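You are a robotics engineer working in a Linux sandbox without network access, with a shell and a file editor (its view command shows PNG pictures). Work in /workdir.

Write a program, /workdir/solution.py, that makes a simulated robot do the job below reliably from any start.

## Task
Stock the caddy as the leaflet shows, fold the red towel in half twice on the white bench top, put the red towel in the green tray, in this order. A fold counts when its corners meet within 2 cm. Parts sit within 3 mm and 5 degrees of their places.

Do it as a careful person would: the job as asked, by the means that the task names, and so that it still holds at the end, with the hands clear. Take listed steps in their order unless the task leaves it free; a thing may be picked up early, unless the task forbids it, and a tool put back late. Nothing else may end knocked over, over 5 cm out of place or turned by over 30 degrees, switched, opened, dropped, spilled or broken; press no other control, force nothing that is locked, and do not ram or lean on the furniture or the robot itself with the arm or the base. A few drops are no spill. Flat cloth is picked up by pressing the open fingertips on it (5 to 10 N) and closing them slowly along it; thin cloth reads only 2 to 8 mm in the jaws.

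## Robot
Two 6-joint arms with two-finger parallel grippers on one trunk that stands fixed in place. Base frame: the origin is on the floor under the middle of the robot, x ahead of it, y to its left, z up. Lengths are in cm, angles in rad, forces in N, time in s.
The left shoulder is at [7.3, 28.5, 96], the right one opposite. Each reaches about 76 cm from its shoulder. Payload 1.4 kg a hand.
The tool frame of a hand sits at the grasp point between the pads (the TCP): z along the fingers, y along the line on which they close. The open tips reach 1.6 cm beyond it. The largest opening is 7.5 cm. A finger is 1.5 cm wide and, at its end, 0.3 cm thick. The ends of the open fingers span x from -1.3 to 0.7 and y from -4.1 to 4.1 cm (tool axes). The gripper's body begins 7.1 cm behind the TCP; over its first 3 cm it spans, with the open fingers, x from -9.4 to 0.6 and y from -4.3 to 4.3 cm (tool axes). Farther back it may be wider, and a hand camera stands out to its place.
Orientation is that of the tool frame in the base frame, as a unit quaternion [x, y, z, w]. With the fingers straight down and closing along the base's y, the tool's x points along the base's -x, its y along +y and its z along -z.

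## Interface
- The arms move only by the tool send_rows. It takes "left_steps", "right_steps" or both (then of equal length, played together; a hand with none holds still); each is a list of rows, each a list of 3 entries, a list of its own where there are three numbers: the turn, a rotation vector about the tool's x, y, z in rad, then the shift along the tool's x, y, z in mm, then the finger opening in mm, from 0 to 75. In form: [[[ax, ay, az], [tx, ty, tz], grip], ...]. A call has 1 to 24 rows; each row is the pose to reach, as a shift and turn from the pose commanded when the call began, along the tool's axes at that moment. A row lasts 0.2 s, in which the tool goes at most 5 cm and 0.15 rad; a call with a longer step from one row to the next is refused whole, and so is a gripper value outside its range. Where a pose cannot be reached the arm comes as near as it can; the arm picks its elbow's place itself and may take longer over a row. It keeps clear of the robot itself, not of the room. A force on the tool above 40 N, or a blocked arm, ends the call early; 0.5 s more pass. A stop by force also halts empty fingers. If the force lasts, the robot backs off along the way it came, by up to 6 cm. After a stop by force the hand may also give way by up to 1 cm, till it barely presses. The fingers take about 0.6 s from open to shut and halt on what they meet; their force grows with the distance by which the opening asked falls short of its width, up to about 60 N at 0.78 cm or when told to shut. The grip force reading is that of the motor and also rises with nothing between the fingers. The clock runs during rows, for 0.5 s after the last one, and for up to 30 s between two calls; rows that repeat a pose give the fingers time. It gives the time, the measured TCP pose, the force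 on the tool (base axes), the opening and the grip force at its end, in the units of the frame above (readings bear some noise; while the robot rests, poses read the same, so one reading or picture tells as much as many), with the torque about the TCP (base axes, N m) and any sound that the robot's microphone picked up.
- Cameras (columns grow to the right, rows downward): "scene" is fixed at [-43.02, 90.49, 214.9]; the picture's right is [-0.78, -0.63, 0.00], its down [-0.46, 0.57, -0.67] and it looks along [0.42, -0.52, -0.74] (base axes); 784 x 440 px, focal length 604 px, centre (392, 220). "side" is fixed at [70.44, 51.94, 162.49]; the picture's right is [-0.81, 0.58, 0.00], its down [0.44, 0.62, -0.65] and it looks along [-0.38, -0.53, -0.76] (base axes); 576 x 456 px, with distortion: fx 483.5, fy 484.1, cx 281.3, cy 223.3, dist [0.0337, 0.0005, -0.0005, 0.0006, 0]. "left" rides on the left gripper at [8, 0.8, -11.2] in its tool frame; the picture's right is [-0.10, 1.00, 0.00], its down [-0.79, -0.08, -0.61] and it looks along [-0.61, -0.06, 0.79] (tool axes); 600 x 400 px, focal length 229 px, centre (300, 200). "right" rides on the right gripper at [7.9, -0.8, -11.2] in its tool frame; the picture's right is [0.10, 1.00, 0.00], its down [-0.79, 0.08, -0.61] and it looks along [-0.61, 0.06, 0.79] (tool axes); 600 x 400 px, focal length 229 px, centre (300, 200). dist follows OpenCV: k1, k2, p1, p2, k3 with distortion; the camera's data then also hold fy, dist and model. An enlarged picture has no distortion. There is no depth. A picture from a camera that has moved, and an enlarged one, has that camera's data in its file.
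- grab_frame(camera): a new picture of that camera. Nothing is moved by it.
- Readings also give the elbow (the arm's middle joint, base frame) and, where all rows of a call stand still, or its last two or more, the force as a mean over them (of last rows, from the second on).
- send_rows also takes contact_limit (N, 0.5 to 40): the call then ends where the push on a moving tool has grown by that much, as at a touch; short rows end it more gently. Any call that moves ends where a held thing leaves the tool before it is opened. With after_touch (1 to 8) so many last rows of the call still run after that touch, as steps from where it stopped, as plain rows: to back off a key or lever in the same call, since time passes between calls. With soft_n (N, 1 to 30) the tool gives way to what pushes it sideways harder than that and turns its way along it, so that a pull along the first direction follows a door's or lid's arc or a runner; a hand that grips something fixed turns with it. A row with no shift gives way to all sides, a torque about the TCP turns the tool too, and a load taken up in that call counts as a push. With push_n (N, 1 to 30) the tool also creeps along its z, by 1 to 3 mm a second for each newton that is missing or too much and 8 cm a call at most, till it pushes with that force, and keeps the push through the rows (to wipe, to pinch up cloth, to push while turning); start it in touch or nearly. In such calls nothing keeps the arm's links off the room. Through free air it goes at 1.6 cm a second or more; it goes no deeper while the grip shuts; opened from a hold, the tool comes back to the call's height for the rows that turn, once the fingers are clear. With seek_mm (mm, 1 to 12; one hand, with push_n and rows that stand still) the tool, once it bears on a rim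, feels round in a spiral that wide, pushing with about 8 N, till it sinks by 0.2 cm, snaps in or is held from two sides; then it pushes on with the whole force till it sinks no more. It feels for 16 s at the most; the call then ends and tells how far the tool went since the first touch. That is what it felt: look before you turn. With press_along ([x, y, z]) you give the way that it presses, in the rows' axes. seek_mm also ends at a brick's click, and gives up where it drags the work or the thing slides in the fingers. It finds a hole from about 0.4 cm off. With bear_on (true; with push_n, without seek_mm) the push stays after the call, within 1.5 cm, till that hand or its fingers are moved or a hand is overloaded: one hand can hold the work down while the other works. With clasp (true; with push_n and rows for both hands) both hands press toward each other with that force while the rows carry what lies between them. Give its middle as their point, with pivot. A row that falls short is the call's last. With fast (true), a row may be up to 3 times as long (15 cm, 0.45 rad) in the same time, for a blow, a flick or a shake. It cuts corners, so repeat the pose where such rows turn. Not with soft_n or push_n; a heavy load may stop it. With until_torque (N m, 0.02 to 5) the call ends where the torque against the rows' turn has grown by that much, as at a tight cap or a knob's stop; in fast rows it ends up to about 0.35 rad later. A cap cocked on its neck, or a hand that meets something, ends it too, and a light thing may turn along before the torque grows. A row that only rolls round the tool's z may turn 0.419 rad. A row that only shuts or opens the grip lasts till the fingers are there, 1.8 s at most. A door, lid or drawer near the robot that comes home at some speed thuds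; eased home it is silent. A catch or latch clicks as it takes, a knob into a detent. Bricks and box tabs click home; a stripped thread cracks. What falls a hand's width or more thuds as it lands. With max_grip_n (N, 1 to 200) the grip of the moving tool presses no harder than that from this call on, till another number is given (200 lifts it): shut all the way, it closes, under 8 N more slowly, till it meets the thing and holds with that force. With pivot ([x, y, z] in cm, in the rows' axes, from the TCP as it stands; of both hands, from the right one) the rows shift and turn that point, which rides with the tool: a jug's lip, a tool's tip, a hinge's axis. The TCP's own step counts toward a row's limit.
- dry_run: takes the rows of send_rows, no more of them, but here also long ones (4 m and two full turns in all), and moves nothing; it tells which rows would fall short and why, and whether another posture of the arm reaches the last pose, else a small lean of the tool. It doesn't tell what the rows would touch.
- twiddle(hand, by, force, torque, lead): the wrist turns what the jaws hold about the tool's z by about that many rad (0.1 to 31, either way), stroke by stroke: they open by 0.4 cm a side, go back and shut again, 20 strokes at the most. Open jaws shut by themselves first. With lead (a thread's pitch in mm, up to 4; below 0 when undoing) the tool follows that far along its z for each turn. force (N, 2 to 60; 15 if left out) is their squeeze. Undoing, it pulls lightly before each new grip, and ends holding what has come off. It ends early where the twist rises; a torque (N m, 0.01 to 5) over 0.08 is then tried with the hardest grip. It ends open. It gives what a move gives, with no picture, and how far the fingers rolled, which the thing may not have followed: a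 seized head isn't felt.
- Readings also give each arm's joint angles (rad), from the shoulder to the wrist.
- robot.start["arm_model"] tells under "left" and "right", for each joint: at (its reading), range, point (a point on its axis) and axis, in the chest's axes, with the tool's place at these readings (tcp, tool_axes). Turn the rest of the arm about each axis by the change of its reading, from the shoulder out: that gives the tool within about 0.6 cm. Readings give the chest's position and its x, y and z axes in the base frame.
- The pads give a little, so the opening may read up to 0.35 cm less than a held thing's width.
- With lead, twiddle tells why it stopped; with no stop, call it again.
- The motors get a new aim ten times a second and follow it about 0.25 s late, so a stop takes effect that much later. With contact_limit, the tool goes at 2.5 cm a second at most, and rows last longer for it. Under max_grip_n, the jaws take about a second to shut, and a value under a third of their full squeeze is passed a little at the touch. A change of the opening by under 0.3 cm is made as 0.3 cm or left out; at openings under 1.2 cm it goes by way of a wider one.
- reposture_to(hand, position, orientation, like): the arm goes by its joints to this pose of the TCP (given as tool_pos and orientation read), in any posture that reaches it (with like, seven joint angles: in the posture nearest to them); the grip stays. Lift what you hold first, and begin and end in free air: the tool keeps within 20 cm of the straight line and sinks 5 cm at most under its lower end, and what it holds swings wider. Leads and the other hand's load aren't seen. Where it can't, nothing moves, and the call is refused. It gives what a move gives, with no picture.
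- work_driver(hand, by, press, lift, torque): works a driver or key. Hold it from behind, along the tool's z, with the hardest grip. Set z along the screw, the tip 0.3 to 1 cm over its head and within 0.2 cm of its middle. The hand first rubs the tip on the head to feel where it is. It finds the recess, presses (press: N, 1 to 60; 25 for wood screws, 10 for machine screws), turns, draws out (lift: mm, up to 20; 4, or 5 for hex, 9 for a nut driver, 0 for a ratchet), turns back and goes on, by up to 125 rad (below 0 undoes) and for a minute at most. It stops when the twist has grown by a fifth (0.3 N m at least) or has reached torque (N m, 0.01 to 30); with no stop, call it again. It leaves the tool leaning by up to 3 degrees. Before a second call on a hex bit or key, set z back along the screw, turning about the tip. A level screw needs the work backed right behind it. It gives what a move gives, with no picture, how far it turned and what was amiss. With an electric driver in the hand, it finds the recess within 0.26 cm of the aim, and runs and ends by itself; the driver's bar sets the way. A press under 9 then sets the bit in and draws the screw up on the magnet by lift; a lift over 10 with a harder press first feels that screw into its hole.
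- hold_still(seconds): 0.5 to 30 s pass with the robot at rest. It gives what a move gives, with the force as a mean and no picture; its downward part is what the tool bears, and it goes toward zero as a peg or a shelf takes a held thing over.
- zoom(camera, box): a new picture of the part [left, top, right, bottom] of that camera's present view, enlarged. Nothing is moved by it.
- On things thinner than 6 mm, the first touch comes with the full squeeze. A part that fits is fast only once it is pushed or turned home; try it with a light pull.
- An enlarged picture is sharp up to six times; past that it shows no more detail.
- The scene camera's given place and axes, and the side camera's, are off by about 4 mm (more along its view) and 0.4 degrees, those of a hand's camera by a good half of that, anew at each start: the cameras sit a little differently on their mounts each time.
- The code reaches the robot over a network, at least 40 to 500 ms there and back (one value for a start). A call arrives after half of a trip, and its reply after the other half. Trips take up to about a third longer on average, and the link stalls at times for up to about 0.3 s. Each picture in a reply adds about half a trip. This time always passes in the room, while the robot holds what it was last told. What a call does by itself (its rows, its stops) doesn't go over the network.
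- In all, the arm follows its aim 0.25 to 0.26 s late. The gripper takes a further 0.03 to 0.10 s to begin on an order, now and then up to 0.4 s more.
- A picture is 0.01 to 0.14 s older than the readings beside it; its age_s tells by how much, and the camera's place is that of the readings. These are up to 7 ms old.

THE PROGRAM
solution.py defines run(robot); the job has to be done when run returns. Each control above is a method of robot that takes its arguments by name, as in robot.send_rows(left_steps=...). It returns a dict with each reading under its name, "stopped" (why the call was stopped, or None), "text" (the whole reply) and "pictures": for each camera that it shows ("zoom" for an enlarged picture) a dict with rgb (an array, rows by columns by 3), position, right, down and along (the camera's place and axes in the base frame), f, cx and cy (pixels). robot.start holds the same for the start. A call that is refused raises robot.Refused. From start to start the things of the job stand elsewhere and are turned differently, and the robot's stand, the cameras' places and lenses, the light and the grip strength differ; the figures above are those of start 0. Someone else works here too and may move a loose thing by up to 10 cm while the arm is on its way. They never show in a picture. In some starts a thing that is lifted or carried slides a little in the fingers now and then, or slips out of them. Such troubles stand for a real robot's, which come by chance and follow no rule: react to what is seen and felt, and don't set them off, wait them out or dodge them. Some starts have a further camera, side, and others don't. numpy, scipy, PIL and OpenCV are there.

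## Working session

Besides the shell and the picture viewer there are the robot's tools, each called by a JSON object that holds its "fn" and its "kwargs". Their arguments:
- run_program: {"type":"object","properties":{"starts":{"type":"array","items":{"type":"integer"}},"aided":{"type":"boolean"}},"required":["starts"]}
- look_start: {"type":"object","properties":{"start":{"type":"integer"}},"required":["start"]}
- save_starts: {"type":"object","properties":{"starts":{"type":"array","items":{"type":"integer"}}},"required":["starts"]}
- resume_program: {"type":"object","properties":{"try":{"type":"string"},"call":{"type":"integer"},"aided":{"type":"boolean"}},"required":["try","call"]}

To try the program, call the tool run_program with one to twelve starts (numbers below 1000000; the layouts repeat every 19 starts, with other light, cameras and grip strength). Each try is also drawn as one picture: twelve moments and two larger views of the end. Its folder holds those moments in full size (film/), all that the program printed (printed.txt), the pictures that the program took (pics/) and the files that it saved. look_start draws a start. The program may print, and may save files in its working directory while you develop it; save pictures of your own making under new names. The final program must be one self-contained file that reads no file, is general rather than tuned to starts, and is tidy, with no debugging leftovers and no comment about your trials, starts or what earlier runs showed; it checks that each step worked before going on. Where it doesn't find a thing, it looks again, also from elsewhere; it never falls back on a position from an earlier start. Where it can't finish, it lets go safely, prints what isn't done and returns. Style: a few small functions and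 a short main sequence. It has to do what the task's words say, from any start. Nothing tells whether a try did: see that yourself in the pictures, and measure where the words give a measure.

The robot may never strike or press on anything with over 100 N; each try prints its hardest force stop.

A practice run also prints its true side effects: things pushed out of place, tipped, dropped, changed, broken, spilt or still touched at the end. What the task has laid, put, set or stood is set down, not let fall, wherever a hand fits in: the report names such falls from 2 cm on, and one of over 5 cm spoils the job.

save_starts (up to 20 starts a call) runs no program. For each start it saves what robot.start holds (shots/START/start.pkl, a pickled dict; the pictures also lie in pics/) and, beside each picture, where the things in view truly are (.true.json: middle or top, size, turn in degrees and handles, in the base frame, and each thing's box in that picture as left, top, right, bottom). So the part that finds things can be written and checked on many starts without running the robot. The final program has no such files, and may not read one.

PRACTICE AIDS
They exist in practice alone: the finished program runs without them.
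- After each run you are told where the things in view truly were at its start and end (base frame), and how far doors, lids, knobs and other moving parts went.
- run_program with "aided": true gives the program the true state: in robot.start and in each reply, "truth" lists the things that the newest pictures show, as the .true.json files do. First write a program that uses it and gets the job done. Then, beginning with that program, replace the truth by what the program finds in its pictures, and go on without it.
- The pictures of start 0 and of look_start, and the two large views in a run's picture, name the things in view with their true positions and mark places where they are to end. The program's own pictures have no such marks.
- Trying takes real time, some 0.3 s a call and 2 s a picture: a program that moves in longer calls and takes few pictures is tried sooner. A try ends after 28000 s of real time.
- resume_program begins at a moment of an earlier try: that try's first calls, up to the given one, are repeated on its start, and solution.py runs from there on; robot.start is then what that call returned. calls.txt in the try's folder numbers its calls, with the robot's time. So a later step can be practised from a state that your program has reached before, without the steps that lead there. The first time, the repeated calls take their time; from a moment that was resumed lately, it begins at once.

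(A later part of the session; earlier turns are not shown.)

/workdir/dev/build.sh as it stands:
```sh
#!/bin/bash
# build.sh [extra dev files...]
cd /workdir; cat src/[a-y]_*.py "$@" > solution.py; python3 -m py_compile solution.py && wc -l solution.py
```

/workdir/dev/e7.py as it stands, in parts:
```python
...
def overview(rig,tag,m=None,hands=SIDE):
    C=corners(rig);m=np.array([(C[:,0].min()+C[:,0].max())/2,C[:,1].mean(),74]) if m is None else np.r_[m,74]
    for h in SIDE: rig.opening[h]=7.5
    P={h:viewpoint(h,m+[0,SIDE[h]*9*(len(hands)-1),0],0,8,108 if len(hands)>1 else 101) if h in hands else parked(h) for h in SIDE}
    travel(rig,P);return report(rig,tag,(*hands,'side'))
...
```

View /workdir/v/a.png

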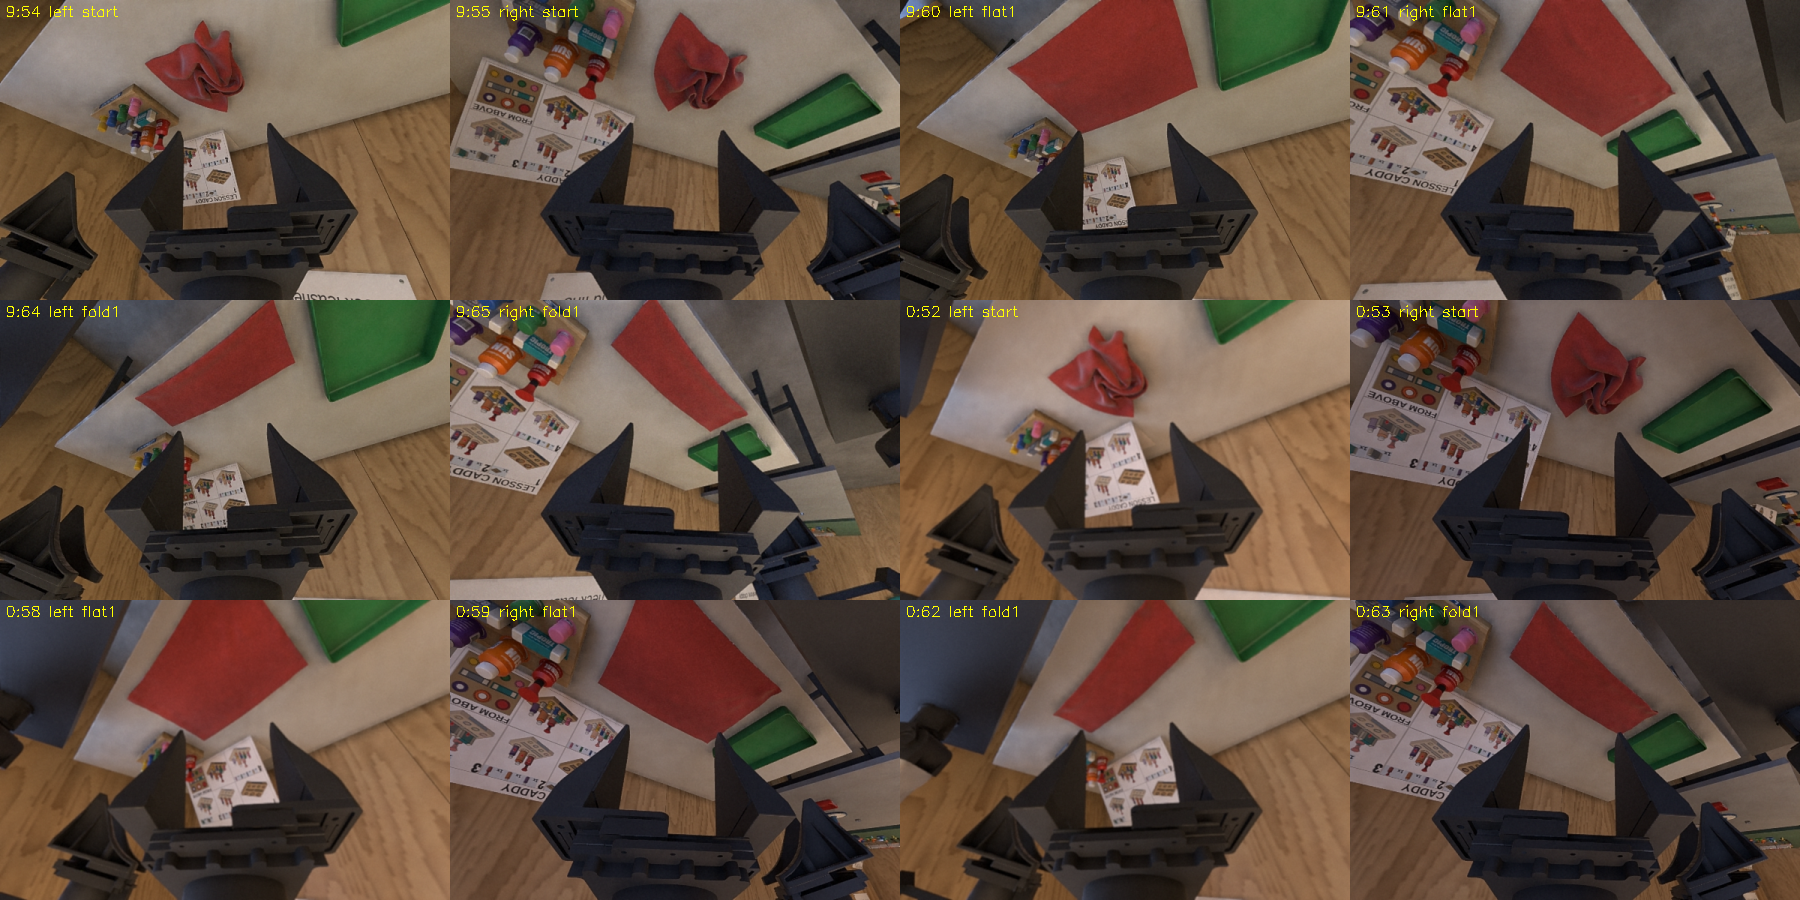

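```bash
cd /workdir && sed -i 's/0,8,108 if len(hands)>1 else 101/0,8,103 if len(hands)>1 else 101/; s/SIDE\[h\]\*9\*(len/SIDE[h]*10*(len/' dev/e7.py && dev/build.sh dev/xlog.py dev/tab.py dev/wr.py dev/e7.py; cd dev; python3 mock.py "[18,2,0,15,9,12,14,7,3,4,6,8]" 2>&1 | grep -v "STOCKED\|layout" | cut -c1-170 | head -30; cp ../solution.py sol_e7.py
```

```text
1403 solution.py
[88 14 p17] scoop 30 [ 36.8 -11.3]
[80 1 p17] scoop 35 [45.9 -6.3]
[81 1 p17] scoop 50 [39.1 15.8]
[78 1 p17] scoop 35 [ 43.2 -21.3]
[79 1 p17] scoop 35 [ 40.9 -11.3]
[82 1 p17] scoop 50 [40.9 25.8]
[81 1 p17] scoop 35 [ 43.2 -11.3]
[82 1 p17] scoop 30 [ 39.1 -11.3]
[82 1 p17] scoop 38 [36.8 20.8]
[80 1 p17] scoop 38 [ 36.8 -16.3]
[80 1 p17] scoop 30 [ 39.1 -11.3]
[83 1 p17] scoop 38 [39.1 20.8]
===== 18
===== 2
  !!limit right [45.4  9.3 77.4] [0.85 1.4  0.37 1.17 1.14 0.95]
  !!limit right [45.4  9.3 77.4] [0.85 1.4  0.37 1.17 1.14 0.95]
===== 0
===== 15
  !!limit right [43.1 -5.3 77.8] [0.69 1.42 0.39 1.59 1.13 0.77]
  !!limit right [43.1 -5.3 77.8] [0.69 1.42 0.39 1.59 1.13 0.77]
===== 9
===== 12
===== 14
  !!limit right [54.  -3.4 91.4] [ 0.47  1.19  0.24  1.44  1.91 -1.1 ]
  !!limit right [54.  -3.3 90.3] [ 0.5   1.21  0.24  1.46  1.85 -1.19]
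  !!limit right [53.9 -3.2 89.3] [ 0.52  1.23  0.24  1.47  1.79 -1.28]
  !!limit right [53.9 -3.1 88.2] [ 0.54  1.25  0.24  1.48  1.73 -1.37]
  !!limit right [53.9 -3.  87.1] [ 0.56  1.27  0.24  1.48  1.67 -1.45]
  !!limit right [53.9 -2.9 86. ] [ 0.58  1.3   0.24  1.48  1.6  -1.53]
  !!limit right [53.9 -2.8 84.9] [ 0.61  1.32  0.24  1.48  1.54 -1.61]
```

{"fn": "run_program", "kwargs": {"starts": [37,21,19,34,28,31,33,26,22,23,25,27], "aided": true}}

```text
start 37: the program ran to its end; ended at 40 s after 23 calls; force stops 0; side effects: none; picture: runs/012_start37/film.png
truly, at the start (base frame, cm): signal horn middle [35.5, -13.9, 80.2], turned 36.0 degrees; sun lotion bottle middle [28.3, -29.0, 80.0], turned -43.0 degrees; sting spray can middle [19.9, -27.6, 79.4], turned 101.0 degrees; lesson wax block middle [21.9, -47.6, 76.7], turned -13.0 degrees; lesson wax block middle [39.0, -49.3, 76.7], turned -134.0 degrees; face zinc stick middle [25.2, -20.4, 77.5], turned 116.0 degrees; face zinc stick middle [23.0, -56.3, 77.5], turned -60.0 degrees; face zinc stick middle [28.0, -41.5, 77.5], turned 35.0 degrees; face zinc stick middle [21.7, -15.3, 77.5], turned 23.0 degrees; red towel middle [34.1, 9.0, 75.9], its own corners [[22.1, 9.0, 74.3], [36.6, 13.9, 74.3], [48.4, 10.4, 76.9], [27.1, -5.4, 74.3]], 34% lying open; white bench top top [51.6, 7.0, 74.0], turned -90.0 degrees; green tray top [34.6, 43.0, 74.4], turned -90.0 degrees; lesson caddy middle [43.1, -30.5, 75.5], turned -90.0 degrees
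truly, at the end (base frame, cm): signal horn middle [35.5, -13.9, 80.2], turned 36.0 degrees; sun lotion bottle middle [28.3, -29.0, 80.0], turned -43.0 degrees; sting spray can middle [19.9, -27.6, 79.4], turned 101.0 degrees; lesson wax block middle [21.9, -47.6, 76.7], turned -13.0 degrees; lesson wax block middle [39.0, -49.3, 76.7], turned -134.0 degrees; face zinc stick middle [25.2, -20.4, 77.5], turned 116.0 degrees; face zinc stick middle [23.0, -56.3, 77.5], turned -60.0 degrees; face zinc stick middle [28.0, -41.5, 77.5], turned 35.0 degrees; face zinc stick middle [21.7, -15.3, 77.5], turned 23.0 degrees; red towel middle [34.1, 9.0, 75.9], its own corners [[22.1, 9.0, 74.3], [36.6, 13.9, 74.3], [48.4, 10.4, 76.9], [27.1, -5.4, 74.3]], 34% lying open; white bench top top [51.6, 7.0, 74.0], turned -90.0 degrees; green tray top [34.6, 43.0, 74.4], turned -90.0 degrees; green tray middle [34.6, 43.0, 76.0], turned -90.0 degrees; lesson caddy middle [43.1, -30.5, 75.5], turned -90.0 degrees

start 21: the program ran to its end; ended at 871 s after 538 calls; force stops 2, the hardest at 40 N; side effects: none; picture: runs/012_start21/film.png
truly, at the start (base frame, cm): signal horn middle [48.0, -41.0, 80.2], turned -2.0 degrees; sun lotion bottle middle [49.1, -34.8, 80.0], turned -102.0 degrees; sting spray can middle [47.1, -13.6, 79.4], turned 85.0 degrees; lesson wax block middle [39.2, -48.1, 76.7], turned -73.0 degrees; lesson wax block middle [39.2, -31.9, 76.7], turned -6.0 degrees; face zinc stick middle [62.1, -49.0, 77.5], turned -98.0 degrees; face zinc stick middle [55.6, -39.8, 77.5], turned -78.0 degrees; face zinc stick middle [45.9, -5.2, 77.5], turned 143.0 degrees; face zinc stick middle [49.4, -23.3, 77.5], turned 12.0 degrees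; red towel middle [55.2, 14.5, 75.9], its own corners [[46.8, 23.9, 74.3], [59.9, 18.4, 74.3], [68.4, 6.9, 76.8], [41.1, 3.7, 74.3]], 37% lying open; white bench top top [71.6, 12.0, 74.0], turned -90.0 degrees; green tray top [54.6, 48.0, 74.4], turned -90.0 degrees
truly, at the end (base frame, cm): signal horn middle [69.1, -18.5, 81.0], turned -21.0 degrees; sun lotion bottle middle [69.3, -25.6, 80.8], turned -42.0 degrees; sting spray can middle [69.2, -32.6, 80.2], turned 64.0 degrees; lesson wax block middle [63.1, -20.4, 77.5], turned 90.0 degrees; lesson wax block middle [63.1, -30.4, 77.5], turned 90.0 degrees; face zinc stick middle [57.3, -17.3, 78.3], turned -18.0 degrees; face zinc stick middle [57.3, -22.7, 78.3], turned -18.0 degrees; face zinc stick middle [57.2, -28.1, 78.3], turned 163.0 degrees; face zinc stick middle [57.3, -33.5, 78.3], turned 2.0 degrees; red towel middle [58.2, 40.5, 76.0], its own corners [[51.9, 56.9, 74.7], [49.7, 56.8, 75.5], [62.6, 34.8, 75.8], [66.7, 23.5, 74.3]], 37% lying open; white bench top top [71.6, 12.0, 74.0], turned -90.0 degrees; green tray top [54.6, 48.0, 74.4], turned -90.0 degrees; green tray middle [54.6, 48.0, 76.0], turned -90.0 degrees

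start 19: the program ran to its end; ended at 493 s after 361 calls; force stops 2, the hardest at 40 N; side effects: none; picture: runs/012_start19/film.png
truly, at the start (base frame, cm): signal horn middle [30.0, -32.8, 80.2], turned 179.0 degrees; sun lotion bottle middle [25.6, -50.3, 80.0], turned -160.0 degrees; sting spray can middle [26.9, -41.4, 79.4], turned -7.0 degrees; lesson wax block middle [27.7, -61.5, 76.7], turned -65.0 degrees; lesson wax block middle [34.0, -41.8, 76.7], turned 98.0 degrees; face zinc stick middle [46.4, -61.5, 77.5], turned 45.0 degrees; face zinc stick middle [42.3, -55.6, 77.5], turned -101.0 degrees; face zinc stick middle [32.7, -23.3, 77.5], turned 30.0 degrees; face zinc stick middle [28.1, -11.9, 77.5], turned -30.0 degrees; red towel middle [45.8, -2.7, 75.9], its own corners [[34.5, 2.8, 74.3], [49.3, 1.8, 74.3], [60.0, -5.5, 77.5], [35.0, -15.9, 74.3]], 35% lying open; white bench top top [56.6, -3.0, 74.0], turned -90.0 degrees; green tray top [39.6, 33.0, 74.4], turned -90.0 degrees; lesson caddy middle [48.1, -40.5, 75.5], turned -90.0 degrees
truly, at the end (base frame, cm): signal horn middle [54.1, -33.5, 81.0], turned -124.0 degrees; sun lotion bottle middle [54.2, -40.6, 80.8], turned -150.0 degrees; sting spray can middle [54.1, -47.6, 80.2], turned 43.0 degrees; lesson wax block middle [47.9, -35.5, 77.5], turned -90.0 degrees; lesson wax block middle [47.9, -45.5, 77.5], turned 90.0 degrees; face zinc stick middle [42.2, -32.3, 78.3], turned 144.0 degrees; face zinc stick middle [42.2, -37.7, 78.3], turned -140.0 degrees; face zinc stick middle [42.2, -43.3, 78.3], turned -50.0 degrees; face zinc stick middle [42.2, -48.7, 78.3], turned -100.0 degrees; red towel middle [45.8, -2.7, 75.9], its own corners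 [[34.3, 2.7, 74.3], [49.3, 1.8, 74.3], [60.0, -5.5, 77.5], [35.0, -16.4, 74.3]], 36% lying open; white bench top top [56.6, -3.0, 74.0], turned -90.0 degrees; green tray top [39.6, 33.0, 74.4], turned -90.0 degrees; green tray middle [39.6, 33.0, 76.0], turned -90.0 degrees; lesson caddy middle [48.1, -40.5, 75.5], turned -90.0 degrees

start 34: the program ran to its end; ended at 788 s after 501 calls; force stops 0; side effects: none; picture: runs/012_start34/film.png
truly, at the start (base frame, cm): signal horn middle [57.0, -63.2, 80.2], turned -17.0 degrees; sun lotion bottle middle [35.2, -32.7, 80.0], turned -14.0 degrees; sting spray can middle [35.6, -14.5, 79.4], turned 152.0 degrees; lesson wax block middle [36.3, -60.8, 76.7], turned 34.0 degrees; lesson wax block middle [36.0, -50.8, 76.7], turned 144.0 degrees; face zinc stick middle [39.8, -26.4, 77.5], turned 78.0 degrees; face zinc stick middle [45.7, -47.6, 77.5], turned -92.0 degrees; face zinc stick middle [54.3, -21.0, 77.5], turned 85.0 degrees; face zinc stick middle [38.8, -39.4, 77.5], turned 140.0 degrees; red towel middle [53.0, 1.1, 75.9], its own corners [[43.6, 9.2, 74.3], [57.8, 4.8, 74.5], [66.7, -5.2, 76.5], [40.0, -9.5, 74.3]], 36% lying open; white bench top top [66.6, -3.0, 74.0], turned -90.0 degrees; green tray top [49.6, 33.0, 74.4], turned -90.0 degrees; lesson caddy middle [58.1, -40.5, 75.5], turned -90.0 degrees
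truly, at the end (base frame, cm): signal horn middle [64.2, -33.6, 81.0], turned -27.0 degrees; sun lotion bottle middle [64.1, -40.6, 80.8], turned -13.0 degrees; sting spray can middle [64.0, -47.5, 80.2], turned 101.0 degrees; lesson wax block middle [58.0, -35.5, 77.5], turned 90.0 degrees; lesson wax block middle [57.9, -45.4, 77.5], turned -90.0 degrees; face zinc stick middle [39.8, -26.4, 77.5], turned 78.0 degrees; face zinc stick middle [45.7, -47.6, 77.5], turned -92.0 degrees; face zinc stick middle [50.7, -24.8, 75.3], turned -78.0 degrees; face zinc stick middle [52.2, -48.7, 78.3], turned 141.0 degrees; red towel middle [50.4, -14.0, 75.8], its own corners [[51.5, -2.3, 74.4], [57.2, -1.4, 74.3], [35.7, -20.9, 74.3], [48.2, -7.0, 76.6]], 30% lying open; white bench top top [66.6, -3.0, 74.0], turned -90.0 degrees; green tray top [49.6, 33.0, 74.4], turned -90.0 degrees; green tray middle [49.6, 33.0, 76.0], turned -90.0 degrees; lesson caddy middle [58.1, -40.5, 75.5], turned -90.0 degrees

start 28: the program ran to its end; ended at 659 s after 420 calls; force stops 0; side effects: none; picture: runs/012_start28/film.png
truly, at the start (base frame, cm): signal horn middle [38.7, -54.1, 80.2], turned -72.0 degrees; sun lotion bottle middle [44.3, -31.6, 80.0], turned -82.0 degrees; sting spray can middle [50.0, -12.7, 79.4], turned 165.0 degrees; lesson wax block middle [41.9, -37.9, 76.7], turned 168.0 degrees; lesson wax block middle [31.9, -51.6, 76.7], turned 93.0 degrees; face zinc stick middle [36.2, -12.0, 77.5], turned -86.0 degrees; face zinc stick middle [34.7, -39.4, 77.5], turned 97.0 degrees; face zinc stick middle [35.2, -21.0, 77.5], turned -105.0 degrees; face zinc stick middle [44.3, -44.9, 77.5], turned 17.0 degrees; red towel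 middle [56.5, 1.9, 75.9], its own corners [[45.3, 7.5, 74.3], [59.9, 6.5, 74.3], [71.1, -0.8, 76.7], [46.1, -11.1, 74.9]], 34% lying open; white bench top top [66.6, 7.0, 74.0], turned -90.0 degrees; green tray top [49.6, 43.0, 74.4], turned -90.0 degrees; lesson caddy middle [58.1, -30.5, 75.5], turned -90.0 degrees
truly, at the end (base frame, cm): signal horn middle [64.1, -23.4, 81.0], turned -72.0 degrees; sun lotion bottle middle [64.2, -30.5, 80.8], turned -92.0 degrees; sting spray can middle [64.3, -37.4, 80.2], turned 138.0 degrees; lesson wax block middle [58.0, -25.5, 77.5], turned -90.0 degrees; lesson wax block middle [58.0, -35.4, 77.5], turned 90.0 degrees; face zinc stick middle [52.2, -22.4, 78.3], turned -68.0 degrees; face zinc stick middle [52.2, -27.8, 78.3], turned 167.0 degrees; face zinc stick middle [52.2, -33.1, 78.3], turned -75.0 degrees; face zinc stick middle [52.3, -38.6, 78.3], turned 28.0 degrees; red towel middle [38.9, 27.3, 75.6], its own corners [[31.8, 39.8, 74.7], [38.5, 31.0, 75.8], [57.0, 29.7, 74.3], [52.3, 25.3, 74.3]], 30% lying open; white bench top top [66.6, 7.0, 74.0], turned -90.0 degrees; green tray top [49.6, 43.0, 74.4], turned -90.0 degrees; green tray middle [49.6, 43.0, 76.0], turned -90.0 degrees

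start 31: the program ran to its end; ended at 681 s after 394 calls; force stops 1, the hardest at 40 N; side effects: none; picture: runs/012_start31/film.png
truly, at the start (base frame, cm): signal horn middle [42.2, -22.7, 80.2], turned -140.0 degrees; sun lotion bottle middle [35.0, -12.1, 80.0], turned -17.0 degrees; sting spray can middle [42.6, -30.6, 79.4], turned -157.0 degrees; lesson wax block middle [45.6, -51.7, 76.7], turned 0.0 degrees; lesson wax block middle [40.3, -58.3, 76.7], turned -18.0 degrees; face zinc stick middle [35.9, -35.8, 77.5], turned -29.0 degrees; face zinc stick middle [35.3, -28.2, 77.5], turned 68.0 degrees; face zinc stick middle [50.8, -46.2, 77.5], turned 177.0 degrees; face zinc stick middle [37.1, -48.0, 77.5], turned -131.0 degrees; red towel middle [45.8, 10.5, 75.9], its own corners [[37.5, 19.6, 74.3], [50.9, 14.3, 74.5], [59.2, 3.1, 76.4], [32.0, -0.1, 74.3]], 37% lying open; white bench top top [66.6, 7.0, 74.0], turned -90.0 degrees; green tray top [49.6, 43.0, 74.4], turned -90.0 degrees
truly, at the end (base frame, cm): signal horn middle [64.2, -23.5, 81.0], turned 170.0 degrees; sun lotion bottle middle [64.2, -30.6, 80.8], turned -46.0 degrees; sting spray can middle [64.1, -37.6, 80.2], turned -177.0 degrees; lesson wax block middle [58.0, -25.6, 77.5], turned 90.0 degrees; lesson wax block middle [58.0, -35.6, 77.5], turned -89.0 degrees; face zinc stick middle [52.2, -22.3, 78.3], turned 31.0 degrees; face zinc stick middle [52.2, -27.7, 78.3], turned 118.0 degrees; face zinc stick middle [52.3, -33.2, 78.3], turned -113.0 degrees; face zinc stick middle [52.3, -38.7, 78.3], turned -110.0 degrees; red towel middle [55.2, 41.3, 76.6], its own corners [[56.6, 36.2, 76.3], [41.2, 51.4, 75.5], [56.2, 50.9, 74.7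], [63.8, 39.6, 79.5]], 29% lying open; white bench top top [66.6, 7.0, 74.0], turned -90.0 degrees; green tray top [49.6, 43.0, 74.4], turned -90.0 degrees; green tray middle [49.6, 43.0, 76.0], turned -90.0 degrees; lesson caddy middle [58.1, -30.5, 75.5], turned -90.0 degrees

start 33: the program ran to its end; ended at 44 s after 27 calls; force stops 0; side effects: none; picture: runs/012_start33/film.png
truly, at the start (base frame, cm): signal horn middle [43.3, -12.6, 80.2], turned -166.0 degrees; sun lotion bottle middle [63.1, -47.1, 80.0], turned -152.0 degrees; sting spray can middle [32.6, -24.3, 79.4], turned -164.0 degrees; lesson wax block middle [37.0, -44.2, 76.7], turned 133.0 degrees; lesson wax block middle [43.4, -34.7, 76.7], turned -57.0 degrees; face zinc stick middle [39.0, -52.4, 77.5], turned 159.0 degrees; face zinc stick middle [43.8, -57.8, 77.5], turned -163.0 degrees; face zinc stick middle [36.6, -15.2, 77.5], turned 141.0 degrees; face zinc stick middle [38.9, -26.7, 77.5], turned -63.0 degrees; red towel middle [49.7, 10.8, 75.9], its own corners [[39.4, 17.3, 74.3], [53.8, 15.2, 74.3], [64.1, 7.6, 76.7], [38.7, -1.4, 74.3]], 34% lying open; white bench top top [66.6, 7.0, 74.0], turned -90.0 degrees; green tray top [49.6, 43.0, 74.4], turned -90.0 degrees
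truly, at the end (base frame, cm): signal horn middle [43.3, -12.6, 80.2], turned -166.0 degrees; sun lotion bottle middle [63.1, -47.1, 80.0], turned -152.0 degrees; sting spray can middle [32.6, -24.3, 79.4], turned -164.0 degrees; lesson wax block middle [37.0, -44.2, 76.7], turned 133.0 degrees; lesson wax block middle [43.4, -34.7, 76.7], turned -57.0 degrees; face zinc stick middle [39.0, -52.4, 77.5], turned 159.0 degrees; face zinc stick middle [43.8, -57.8, 77.5], turned -163.0 degrees; face zinc stick middle [36.6, -15.2, 77.5], turned 141.0 degrees; face zinc stick middle [38.9, -26.7, 77.5], turned -63.0 degrees; red towel middle [49.7, 10.8, 75.9], its own corners [[39.4, 17.3, 74.3], [53.8, 15.2, 74.3], [64.1, 7.6, 76.7], [38.7, -1.4, 74.3]], 34% lying open; white bench top top [66.6, 7.0, 74.0], turned -90.0 degrees; green tray top [49.6, 43.0, 74.4], turned -90.0 degrees; green tray middle [49.6, 43.0, 76.0], turned -90.0 degrees; lesson caddy middle [58.1, -30.5, 75.5], turned -90.0 degrees

start 26: the program ran to its end; ended at 718 s after 436 calls; force stops 0; side effects: none; picture: runs/012_start26/film.png
truly, at the start (base frame, cm): signal horn middle [27.5, -32.1, 80.2], turned -82.0 degrees; sun lotion bottle middle [25.0, -56.0, 80.0], turned 168.0 degrees; sting spray can middle [32.9, -12.7, 79.4], turned 54.0 degrees; lesson wax block middle [43.5, -47.1, 76.7], turned 180.0 degrees; lesson wax block middle [29.0, -45.0, 76.7], turned -90.0 degrees; face zinc stick middle [38.2, -56.7, 77.5], turned -64.0 degrees; face zinc stick middle [42.7, -10.5, 77.5], turned 8.0 degrees; face zinc stick middle [32.9, -36.7, 77.5], turned -6.0 degrees; face zinc stick middle [34.0, -31.5, 77.5], turned -72.0 degrees; red towel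 middle [37.6, 8.1, 75.9], its own corners [[25.4, 10.2, 74.3], [39.5, 13.5, 74.3], [51.8, 11.1, 76.9], [32.7, -7.9, 74.3]], 35% lying open; white bench top top [56.6, 7.0, 74.0], turned -90.0 degrees; green tray top [39.6, 43.0, 74.4], turned -90.0 degrees; lesson caddy middle [48.1, -30.5, 75.5], turned -90.0 degrees
truly, at the end (base frame, cm): signal horn middle [54.2, -23.4, 81.0], turned -62.0 degrees; sun lotion bottle middle [54.2, -30.6, 80.8], turned -152.0 degrees; sting spray can middle [54.2, -37.5, 80.2], turned 14.0 degrees; lesson wax block middle [48.0, -25.5, 77.5], turned 90.0 degrees; lesson wax block middle [48.0, -35.4, 77.5], turned -90.0 degrees; face zinc stick middle [42.2, -22.3, 78.3], turned 86.0 degrees; face zinc stick middle [42.2, -27.7, 78.3], turned 28.0 degrees; face zinc stick middle [42.2, -33.1, 78.3], turned 55.0 degrees; face zinc stick middle [42.2, -38.7, 78.3], turned -122.0 degrees; red towel middle [45.0, 35.3, 76.9], its own corners [[44.2, 45.8, 74.7], [35.7, 51.1, 75.1], [60.1, 24.5, 74.5], [39.2, 29.9, 74.9]], 34% lying open; white bench top top [56.6, 7.0, 74.0], turned -90.0 degrees; green tray top [39.6, 43.0, 74.4], turned -90.0 degrees; green tray middle [39.6, 43.0, 76.0], turned -90.0 degrees; lesson caddy middle [48.1, -30.5, 75.5], turned -90.0 degrees

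start 22: the program ran to its end; ended at 39 s after 24 calls; force stops 0; side effects: none; picture: runs/012_start22/film.png
truly, at the start (base frame, cm): signal horn middle [55.0, -50.5, 80.2], turned 82.0 degrees; sun lotion bottle middle [29.5, -40.5, 80.0], turned -66.0 degrees; sting spray can middle [44.9, -17.4, 79.4], turned 161.0 degrees; lesson wax block middle [36.2, -56.0, 76.7], turned -13.0 degrees; lesson wax block middle [46.9, -56.2, 76.7], turned 26.0 degrees; face zinc stick middle [32.8, -22.7, 77.5], turned 66.0 degrees; face zinc stick middle [36.9, -50.9, 77.5], turned 178.0 degrees; face zinc stick middle [39.0, -26.4, 77.5], turned -71.0 degrees; face zinc stick middle [38.3, -15.5, 77.5], turned -157.0 degrees; red towel middle [41.6, 6.2, 75.9], its own corners [[29.4, 6.6, 74.3], [43.1, 11.7, 74.4], [54.7, 11.3, 77.2], [39.2, -10.8, 74.3]], 35% lying open; white bench top top [61.6, 2.0, 74.0], turned -90.0 degrees; green tray top [44.6, 38.0, 74.4], turned -90.0 degrees; lesson caddy middle [53.1, -35.5, 75.5], turned -90.0 degrees
truly, at the end (base frame, cm): signal horn middle [55.0, -50.5, 80.2], turned 82.0 degrees; sun lotion bottle middle [29.5, -40.5, 80.0], turned -66.0 degrees; sting spray can middle [44.9, -17.4, 79.4], turned 161.0 degrees; lesson wax block middle [36.2, -56.0, 76.7], turned -13.0 degrees; lesson wax block middle [46.9, -56.2, 76.7], turned 26.0 degrees; face zinc stick middle [32.8, -22.7, 77.5], turned 66.0 degrees; face zinc stick middle [36.9, -50.9, 77.5], turned 178.0 degrees; face zinc stick middle [39.0, -26.4, 77.5], turned -71.0 degrees; face zinc stick middle [38.3, -15.5, 77.5], turned -157.0 degrees; red towel middle [41.6, 6.2, 75.9], its own corners [[29.4, 6.6, 74.3], [43.1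, 11.7, 74.4], [54.7, 11.3, 77.2], [39.2, -10.8, 74.3]], 35% lying open; white bench top top [61.6, 2.0, 74.0], turned -90.0 degrees; green tray top [44.6, 38.0, 74.4], turned -90.0 degrees; green tray middle [44.6, 38.0, 76.0], turned -90.0 degrees; lesson caddy middle [53.1, -35.5, 75.5], turned -90.0 degrees

start 23: the program ran to its end; ended at 38 s after 24 calls; force stops 0; side effects: none; picture: runs/012_start23/film.png
truly, at the start (base frame, cm): signal horn middle [37.5, -29.0, 80.2], turned -42.0 degrees; sun lotion bottle middle [36.4, -40.8, 80.0], turned -85.0 degrees; sting spray can middle [29.6, -12.5, 79.4], turned 164.0 degrees; lesson wax block middle [28.7, -48.2, 76.7], turned -90.0 degrees; lesson wax block middle [37.2, -52.1, 76.7], turned -45.0 degrees; face zinc stick middle [29.4, -36.3, 77.5], turned -22.0 degrees; face zinc stick middle [34.3, -61.9, 77.5], turned -163.0 degrees; face zinc stick middle [34.5, -21.0, 77.5], turned 175.0 degrees; face zinc stick middle [30.7, -29.6, 77.5], turned 35.0 degrees; red towel middle [44.9, 2.6, 76.0], its own corners [[33.6, 6.7, 74.3], [48.0, 7.5, 74.3], [59.5, 2.5, 76.8], [36.6, -12.5, 74.3]], 35% lying open; white bench top top [61.6, 2.0, 74.0], turned -90.0 degrees; green tray top [44.6, 38.0, 74.4], turned -90.0 degrees; lesson caddy middle [53.1, -35.5, 75.5], turned -90.0 degrees
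truly, at the end (base frame, cm): signal horn middle [37.5, -29.0, 80.2], turned -42.0 degrees; sun lotion bottle middle [36.4, -40.8, 80.0], turned -85.0 degrees; sting spray can middle [29.6, -12.5, 79.4], turned 164.0 degrees; lesson wax block middle [28.7, -48.2, 76.7], turned -90.0 degrees; lesson wax block middle [37.2, -52.1, 76.7], turned -45.0 degrees; face zinc stick middle [29.4, -36.3, 77.5], turned -22.0 degrees; face zinc stick middle [34.3, -61.9, 77.5], turned -163.0 degrees; face zinc stick middle [34.5, -21.0, 77.5], turned 175.0 degrees; face zinc stick middle [30.7, -29.6, 77.5], turned 35.0 degrees; red towel middle [44.9, 2.6, 76.0], its own corners [[33.6, 6.7, 74.3], [48.0, 7.5, 74.3], [59.5, 2.5, 76.8], [36.6, -12.5, 74.3]], 35% lying open; white bench top top [61.6, 2.0, 74.0], turned -90.0 degrees; green tray top [44.6, 38.0, 74.4], turned -90.0 degrees; green tray middle [44.6, 38.0, 76.0], turned -90.0 degrees; lesson caddy middle [53.1, -35.5, 75.5], turned -90.0 degrees

start 25: the program ran to its end; ended at 362 s after 305 calls; force stops 0; side effects: none; picture: runs/012_start25/film.png
truly, at the start (base frame, cm): signal horn middle [52.7, -9.4, 80.2], turned 132.0 degrees; sun lotion bottle middle [33.6, -32.4, 80.0], turned -128.0 degrees; sting spray can middle [33.2, -19.5, 79.4], turned -104.0 degrees; lesson wax block middle [36.1, -45.8, 76.7], turned -162.0 degrees; lesson wax block middle [24.0, -39.0, 76.7], turned -158.0 degrees; face zinc stick middle [24.5, -21.3, 77.5], turned 66.0 degrees; face zinc stick middle [50.5, -49.9, 77.5], turned 69.0 degrees; face zinc stick middle [27.6, -53.3, 77.5], turned -46.0 degrees; face zinc stick middle [37.5, -13.0, 77.5], turned 162.0 degrees; red towel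 middle [42.2, 9.2, 76.0], its own corners [[30.9, 12.8, 74.3], [45.1, 14.2, 74.3], [56.7, 9.8, 76.4], [34.5, -5.5, 74.3]], 34% lying open; white bench top top [56.6, 7.0, 74.0], turned -90.0 degrees; green tray top [39.6, 43.0, 74.4], turned -90.0 degrees; lesson caddy middle [48.1, -30.5, 75.5], turned -90.0 degrees
truly, at the end (base frame, cm): signal horn middle [54.0, -23.4, 81.0], turned 172.0 degrees; sun lotion bottle middle [54.2, -30.5, 80.8], turned -178.0 degrees; sting spray can middle [54.0, -37.4, 80.2], turned -134.0 degrees; lesson wax block middle [47.9, -25.5, 77.5], turned 90.0 degrees; lesson wax block middle [47.9, -35.5, 77.5], turned 90.0 degrees; face zinc stick middle [42.2, -22.3, 78.3], turned 57.0 degrees; face zinc stick middle [42.2, -27.7, 78.3], turned 139.0 degrees; face zinc stick middle [42.2, -33.2, 78.3], turned 54.0 degrees; face zinc stick middle [42.2, -38.5, 78.3], turned 123.0 degrees; red towel middle [42.2, 9.2, 76.0], its own corners [[30.9, 12.8, 74.3], [45.1, 14.2, 74.3], [56.7, 9.8, 76.4], [34.5, -5.5, 74.3]], 34% lying open; white bench top top [56.6, 7.0, 74.0], turned -90.0 degrees; green tray top [39.6, 43.0, 74.4], turned -90.0 degrees; green tray middle [39.6, 43.0, 76.0], turned -90.0 degrees; lesson caddy middle [48.1, -30.5, 75.5], turned -90.0 degrees

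start 27: the program ran to its end; ended at 853 s after 476 calls; force stops 1, the hardest at 40 N; side effects: none; picture: runs/012_start27/film.png
truly, at the start (base frame, cm): signal horn middle [29.0, -46.8, 80.2], turned -169.0 degrees; sun lotion bottle middle [36.5, -45.5, 80.0], turned 46.0 degrees; sting spray can middle [38.5, -36.2, 79.4], turned -96.0 degrees; lesson wax block middle [36.0, -61.1, 76.7], turned 97.0 degrees; lesson wax block middle [56.2, -54.5, 76.7], turned -160.0 degrees; face zinc stick middle [38.1, -23.6, 77.5], turned -130.0 degrees; face zinc stick middle [29.3, -53.4, 77.5], turned 11.0 degrees; face zinc stick middle [30.0, -27.1, 77.5], turned 126.0 degrees; face zinc stick middle [31.9, -14.2, 77.5], turned -94.0 degrees; red towel middle [50.1, -4.3, 75.9], its own corners [[38.0, -3.3, 74.3], [52.2, 0.7, 74.3], [64.5, -1.6, 76.3], [44.6, -19.4, 74.3]], 34% lying open; white bench top top [61.6, 2.0, 74.0], turned -90.0 degrees; green tray top [44.6, 38.0, 74.4], turned -90.0 degrees; lesson caddy middle [53.1, -35.5, 75.5], turned -90.0 degrees
truly, at the end (base frame, cm): signal horn middle [59.2, -28.4, 81.0], turned -65.0 degrees; sun lotion bottle middle [59.2, -35.6, 80.8], turned 26.0 degrees; sting spray can middle [59.2, -42.6, 80.2], turned -96.0 degrees; lesson wax block middle [53.0, -30.6, 77.5], turned -90.0 degrees; lesson wax block middle [52.9, -40.5, 77.5], turned -90.0 degrees; face zinc stick middle [47.2, -27.3, 78.3], turned -91.0 degrees; face zinc stick middle [47.2, -32.8, 78.3], turned 111.0 degrees; face zinc stick middle [47.3, -38.3, 78.3], turned 26.0 degrees; face zinc stick middle [47.2, -43.7, 78.3], turned -144.0 degrees; red towel middle [45.5, 36.8, 75.9], its own corners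 [[52.0, 46.8, 75.3], [35.3, 42.6, 77.1], [34.2, 45.0, 74.8], [33.0, 40.1, 74.7]], 29% lying open; white bench top top [61.6, 2.0, 74.0], turned -90.0 degrees; green tray top [44.6, 38.0, 74.4], turned -90.0 degrees; green tray middle [44.6, 38.0, 76.0], turned -90.0 degrees; lesson caddy middle [53.1, -35.5, 75.5], turned -90.0 degrees
```

```bash
cd /workdir/runs; for s in 37 33 22 23 25 19; do echo "-- $s"; tail -12 012_start$s/log.txt | grep -v "\^\^\|~~" | tail -5 | cut -c1-170; done; grep -h "BLOCKED" 012*/log.txt | cut -d']' -f2 | sort | uniq -c
```

```text
-- 37
    rig.off=rig.caddy()@inv(standing(np.add(TAB[s]['B'],[-8.5,-37.5]),0,77));rig.say('layout',s,VAR(s),rig.off[:2,3])
  File "solution.py", line 1393, in VAR
    i=ST.index(s%19)
ValueError: 1 is not in list

-- 33
    rig.off=rig.caddy()@inv(standing(np.add(TAB[s]['B'],[-8.5,-37.5]),0,77));rig.say('layout',s,VAR(s),rig.off[:2,3])
  File "solution.py", line 1393, in VAR
    i=ST.index(s%19)
ValueError: 16 is not in list

-- 22
    rig.off=rig.caddy()@inv(standing(np.add(TAB[s]['B'],[-8.5,-37.5]),0,77));rig.say('layout',s,VAR(s),rig.off[:2,3])
  File "solution.py", line 1393, in VAR
    i=ST.index(s%19)
ValueError: 1 is not in list

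-- 23
    rig.off=rig.caddy()@inv(standing(np.add(TAB[s]['B'],[-8.5,-37.5]),0,77));rig.say('layout',s,VAR(s),rig.off[:2,3])
  File "solution.py", line 1393, in VAR
    i=ST.index(s%19)
ValueError: 1 is not in list

-- 25
    a, b = (apply(fingertips(hand, xy, 0, yaw), hand_points(hand, opening)) for hand, (xy, yaw) in new.items())
  File "solution.py", line 1134, in fingertips
    raise Failed(f"{np.round(xy)} is out of the {hand} hand's reach")
<run_path>.Failed: [22. 13.] is out of the left hand's reach

-- 19
[474 611 p84] lift4 w 0.0 7.49 30.2 -2.1 74.3 | 45.2 -3.0 74.3 | 55.9 -10.3 77.5 | 30.9 -21.2 74.3 0.36 79.5 tips [ 34.6 -18.3 101. ]
[479 615 p84] hang5 w 0.0 7.49 30.2 -2.1 74.3 | 45.2 -3.0 74.3 | 55.9 -10.3 77.5 | 30.9 -21.2 74.3 0.36 79.5 tips [ 52.5  34.4 100.4]
[484 620 p85] tray held w 0.0 7.49 30.2 -2.1 74.3 | 45.2 -3.0 74.3 | 55.9 -10.3 77.5 | 30.9 -21.2 74.3 0.36 79.5 tips [31.5 34.4 76.1]
[493 629 p87] end w 7.49 7.49 30.2 -2.1 74.3 | 45.2 -3.0 74.3 | 55.9 -10.3 77.5 | 30.9 -21.2 74.3 0.36 79.5 tips
[493 629 p87] END 27.3 [[-10.3, 7.1, -0.8], [4.7, 6.1, -0.8], [15.3, -1.2, 2.4], [-9.7, -12.0, -0.8]] K [  0.04 -42.33]
      1  BLOCKED drag3 x_fold2 x_towel
      4  BLOCKED fold2 held rise unhand
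      2  BLOCKED fold2 held unhand x_fold2
      2  BLOCKED hang2 run_ x_fold1
      1  BLOCKED lift2 run_ x_fold1
      1  BLOCKED near3 x_fold2 x_towel
      1  BLOCKED over pinch x_spread
      1  BLOCKED pinched run_ x_spread
      1  BLOCKED start hover x_fold1
      2  BLOCKED start pinch x_fold1
      1  BLOCKED start travel hover
      1  BLOCKED start travel travel
      4  BLOCKED unhand3 rise travel
```

```bash
cd /workdir/runs && for s in 28 26; do echo "-- $s"; grep layout 012_start$s/log.txt | cut -c1-150; sed -n '/STOCKED/,$p' 012_start$s/log.txt | sed 's/^\[\([0-9]*\)[^]]*\]/\1/' | cut -c1-165; done
```

```text
-- 28
[40 55 p11] layout 18 {'k': 'R', 'sh': 0.4, 'off': 7.3, 'lam': 50, 'le': 30, 'dl': 2.0, 't': (6, 35)} [15.26 -0.21]
539 STOCKED
546 start w 7.5 7.5 60.6 7.3 74.3 | 75.2 6.3 74.3 | 86.4 -1.0 76.7 | 61.2 -11.5 74.3 0.34 79.5 tips
557 over w 3.81 3.76 60.6 7.3 74.3 | 75.2 6.3 74.3 | 86.4 -1.0 76.7 | 61.2 -11.5 74.3 0.34 79.5 tips
565 BLOCKED over pinch x_spread
565 pinched w 0.79 0.0 60.2 6.8 74.3 | 74.2 7.0 74.5 | 87.0 -0.9 75.1 | 62.2 -12.2 74.3 0.36 79.5 tips [61.3  6.7 75.6] [ 61.7 -10.7  75.3]
583 start w 7.5 7.48 60.0 6.9 74.3 | 74.2 6.9 74.4 | 87.0 -0.9 75.1 | 62.2 -12.2 74.3 0.37 79.3 tips
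588 over w 3.81 3.78 60.0 6.9 74.3 | 74.2 6.9 74.4 | 87.0 -0.9 75.1 | 62.2 -12.2 74.3 0.37 79.3 tips
601 pinched w 0.81 0.0 59.4 7.2 74.3 | 73.6 7.1 74.6 | 87.4 -1.4 74.3 | 62.7 -12.5 74.3 0.39 79.5 tips [61.8  6.3 76.2] [ 62.8 -10.9  75.6]
608 start w 7.48 7.44 59.3 7.2 74.3 | 73.6 6.9 74.3 | 87.4 -1.4 74.3 | 62.7 -12.5 74.3 0.39 79.4 tips
614 over w 3.76 3.85 59.3 7.2 74.3 | 73.6 6.9 74.3 | 87.4 -1.4 74.3 | 62.7 -12.5 74.3 0.39 79.4 tips
627 pinched w 0.92 0.26 59.4 7.1 74.3 | 73.2 7.3 75.2 | 87.6 -2.4 74.3 | 64.1 -14.2 74.3 0.38 79.6 tips [61.   6.4 76.4] [ 63.3 -10.9  75.5]
632 STOP stopped in row 22 (right hand): the held thing left the tool; the commanded pose is now the measured one
640 hang1 w 0.88 0.0 49.5 34.6 94.9 | 55.7 27.6 99.4 | 64.3 23.8 82.1 | 47.4 25.9 80.1 0.13 108.0 tips [ 41.8  26.8 105.2] [ 41.8 -11.1 105.3]
649 laid1 w 0.84 0.0 51.1 34.6 77.2 | 56.0 30.7 74.3 | 73.2 29.4 74.3 | 68.4 25.1 74.3 0.23 82.1 tips [36.4 26.1 76.1] [ 33.  -11.2  74.8]
658 flat1 w 7.46 7.46 47.1 39.6 74.7 | 53.8 30.8 75.8 | 72.3 29.5 74.3 | 67.6 25.1 74.3 0.3 80.3 tips
658 Traceback (most recent call last):
  File "solution.py", line 1402, in run
    travel(rig,{'right':parked('right')});x_towel(rig,s,VAR(s))
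                                          ~~~~~~~^^^^^^^^^^^^^^
  File "solution.py", line 1390, in x_towel
    C=x_fold1(rig,B,var,C);C=x_fold2(rig,B,var,C);x_transfer(rig,B,var,C)
  File "solution.py", line 1344, in x_fold1
    hover(rig,G,4.5);pinch(rig,G,4.5);report(rig,'lift2')
    ~~~~~^^^^^^^^^^^
  File "solution.py", line 1146, in hover
    travel(rig, {hand: fingertips(hand, xy, 19, yaw) for hand, (xy, yaw) in spots.items()})
                       ~~~~~~~~~~^^^^^^^^^^^^^^^^^^^
  File "solution.py", line 1134, in fingertips
    raise Failed(f"{np.round(xy)} is out of the {hand} hand's reach")
<run_path>.Failed: [69. 15.] is out of the right hand's reach

-- 26
[34 46 p11] layout 7 {'k': 'R', 'sh': 0.8, 'off': 5, 'lam': 38, 'le': 30, 'dl': 2.0, 't': (6, 35)} [0.18 0.07]
413 STOCKED
419 start w 7.5 7.5 25.6 10.3 74.3 | 39.7 13.6 74.3 | 52.0 11.3 76.9 | 32.9 -7.8 74.3 0.35 79.5 tips
424 over w 3.81 3.84 25.6 10.3 74.3 | 39.7 13.6 74.3 | 52.0 11.3 76.9 | 32.9 -7.8 74.3 0.35 79.5 tips
428 NOTE right approached as far as the arm can: row 3 (row 3: the arm would meet the other arm; short by 0.9 cm and 0.0 rad) over
447 NOTE left  approached as far as the arm can: row 3 (row 3: the arm would meet the other arm; short by 0.4 cm and 0.0 rad) over
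447 pinched w 0.39 0.42 26.5 9.6 75.4 | 39.6 13.7 74.3 | 52.6 9.8 77.1 | 32.0 -6.7 75.6 0.33 79.4 tips [26.7  9.7 75. ] [32.7 -6.  75.7]
448 NOTE left  proached as far as the arm can: row 1 (row 1: the arm would meet the other arm; short by 1.2 cm and 0.052 rad) pinched
448 BLOCKED pinched run_ x_spread
463 hang1 w 0.37 0.42 34.3 21.0 105.6 | 34.7 25.3 86.0 | 38.6 -8.2 80.5 | 34.4 -5.4 105.3 0.27 109.1 tips [ 34.7  20.9 105.1] [ 35.1  -4.6 105.5]
472 laid1 w 0.37 0.42 24.8 20.5 75.1 | 43.0 23.6 75.0 | 51.8 -10.8 74.3 | 24.7 -5.5 74.9 0.67 77.7 tips [24.9 20.7 74.8] [24.9 -4.7 74.9]
489 flat1 w 7.46 7.48 23.2 19.6 74.7 | 43.0 23.6 74.9 | 51.8 -10.8 74.3 | 23.9 -4.5 75.5 0.68 77.8 tips
494 over w 3.76 3.77 23.2 19.6 74.7 | 43.0 23.6 74.9 | 51.8 -10.8 74.3 | 23.9 -4.5 75.5 0.68 77.8 tips
511 pinched w 0.61 0.44 23.4 19.1 76.1 | 43.0 23.6 74.9 | 51.3 -11.0 74.3 | 24.1 -4.5 77.6 0.64 79.3 tips [24.3 18.8 76.2] [25.  -3.7 76.4]
517 hang1 w 0.48 0.44 34.2 24.0 104.9 | 34.2 20.6 88.4 | 40.0 -7.2 79.9 | 33.1 -8.8 106.1 0.2 110.8 tips [ 35.   23.8 105.3] [ 34.7  -7.6 105.3]
526 laid1 w 0.48 0.42 25.2 24.4 74.1 | 41.8 20.6 74.3 | 52.8 -10.4 74.3 | 24.4 -8.1 76.0 0.7 78.3 tips [25.8 24.1 74.3] [25.2 -7.1 74.7]
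533 flat1 w 7.46 7.46 25.0 29.8 74.3 | 42.0 20.6 74.3 | 52.8 -10.4 74.3 | 24.1 -8.5 74.5 0.8 76.4 tips
538 over w 3.77 3.76 25.0 29.8 74.3 | 42.0 20.6 74.3 | 52.8 -10.4 74.3 | 24.1 -8.5 74.5 0.8 76.4 tips
551 pinched w 0.29 0.42 23.9 29.4 75.9 | 42.0 20.7 74.3 | 52.5 -10.4 74.3 | 24.8 -8.7 76.0 0.78 77.8 tips [26.2 29.  76.4] [25.5 -7.5 76.1]
559 hang1 w 0.29 0.42 33.0 27.7 104.0 | 34.8 28.0 79.9 | 37.5 -11.7 79.2 | 33.9 -11.1 105.0 0.12 107.1 tips [ 34.9  26.5 105.2] [ 35.  -10.2 105.4]
568 laid1 w 0.27 0.42 22.7 28.1 74.6 | 52.5 29.5 74.8 | 52.1 -12.3 74.3 | 24.2 -11.1 75.0 0.93 75.9 tips [24.7 26.5 74.8] [ 24.8 -10.1  75. ]
585 flat1 w 7.5 7.5 23.2 28.5 74.8 | 52.6 29.5 74.8 | 52.2 -12.3 74.3 | 23.5 -11.1 74.4 0.95 75.4 tips
604 lift2 w 0.39 0.41 25.9 29.8 74.3 | 50.7 29.1 74.9 | 49.9 -12.6 74.3 | 24.4 -11.9 74.3 0.9 77.5 tips [39.  27.8 76.2] [ 38.4 -10.7  76.1]
607 hang2 w 0.39 0.41 36.1 30.6 78.2 | 39.1 30.1 79.8 | 37.7 -11.2 79.0 | 36.6 -10.5 76.4 0.21 92.4 tips [37.8 28.6 91.1] [38.  -9.4 91. ]
613 fold1 held w 0.39 0.37 43.4 31.1 74.3 | 42.5 30.2 75.3 | 42.2 -11.3 74.6 | 43.9 -10.6 75.0 0.49 76.8 tips [30.5 28.8 75.7] [30.4 -9.3 75.7]
622 fold1 w 7.48 7.48 43.4 31.1 74.3 | 42.5 30.2 75.3 | 42.2 -11.3 74.7 | 44.0 -10.6 75.0 0.5 76.5 tips
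622 F1 0.8 [ 0.9  0.9 -1. ] [1.8 0.7 0.3]
640 scoop 35 [ 38.1  -11.01]
640 pinch3 w 7.48 0.49 43.4 31.1 74.3 | 42.5 30.2 75.3 | 41.2 -9.9 74.7 | 42.8 -10.1 75.0 0.49 76.5 tips [38.2 -7.9 74.7]
646 drag3 w 7.48 0.48 43.7 10.3 74.3 | 43.7 7.7 75.4 | 41.3 -18.9 99.7 | 33.2 -20.1 77.7 0.35 100.7 tips [ 38.2 -17.9  99.1]
656 near3 w 7.48 0.48 43.7 10.3 74.3 | 43.7 7.7 75.4 | 41.6 4.3 78.5 | 33.0 -16.2 74.3 0.33 79.3 tips [38.5  5.9 77.1]
657 fold2 held w 7.48 0.48 43.9 10.7 74.3 | 43.8 8.1 75.4 | 42.0 5.1 77.5 | 33.1 -15.4 74.4 0.33 78.3 tips [38.8  6.7 76.1]
661 NOTE right proached as far as the arm can: row 6 (row 6: the arm would meet the other arm; short by 0.5 cm and 0.017 rad) fold2 held
662 NOTE right proached as far as the arm can: row 1 (row 1: the arm would meet the other arm; short by 2.9 cm and 0.017 rad) fold2 held
662 BLOCKED fold2 held rise unhand
662 unhand3 w 7.48 3.18 43.9 10.7 74.3 | 43.9 8.1 75.3 | 42.3 9.6 76.0 | 33.0 -15.4 74.6 0.33 78.0 tips
663 NOTE right proached as far as the arm can: row 1 (row 1: the arm would meet the other arm; short by 3.0 cm and 0.017 rad) unhand3
663 BLOCKED unhand3 rise travel
677 fold2 w 7.48 7.5 43.9 10.7 74.3 | 43.9 8.1 75.3 | 42.3 9.6 76.0 | 33.0 -15.4 74.6 0.33 78.0 tips
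677 F2 28.2 R [[3.1, 7.4, -0.8], [3.1, 4.8, 0.2], [1.5, 6.3, 1.0], [-7.7, -18.6, -0.5]]
692 pinch4 w 0.31 7.5 42.8 10.1 75.9 | 43.3 7.9 75.6 | 41.5 9.2 76.2 | 33.0 -15.4 74.4 0.31 78.2 tips [34.8  6.8 74.7]
697 lift4 w 0.24 7.5 29.7 -0.7 84.5 | 35.3 -0.5 97.8 | 49.1 -6.7 74.8 | 33.8 -19.3 74.3 0.2 101.3 tips [ 34.7  -6.9 100.1]
703 hang5 w 0.24 7.5 47.1 48.7 84.6 | 51.7 50.6 96.4 | 58.4 22.4 74.5 | 39.3 31.3 77.6 0.22 102.2 tips [ 51.7  44.4 101. ]
708 tray held w 0.24 7.5 44.3 46.0 74.7 | 35.6 51.5 75.8 | 60.2 24.7 74.5 | 39.3 30.0 74.9 0.33 81.7 tips [31.1 44.5 75.7]
717 end w 7.5 7.5 44.3 46.0 74.7 | 35.8 51.2 75.1 | 60.2 24.7 74.5 | 39.3 30.0 74.9 0.34 81.7 tips
717 END 36.1 [[-0.6, 8.0, -0.1], [-9.1, 13.3, 0.3], [15.3, -13.3, -0.3], [-5.6, -7.9, 0.1]] K [ 5.14 -5.2 ]
```

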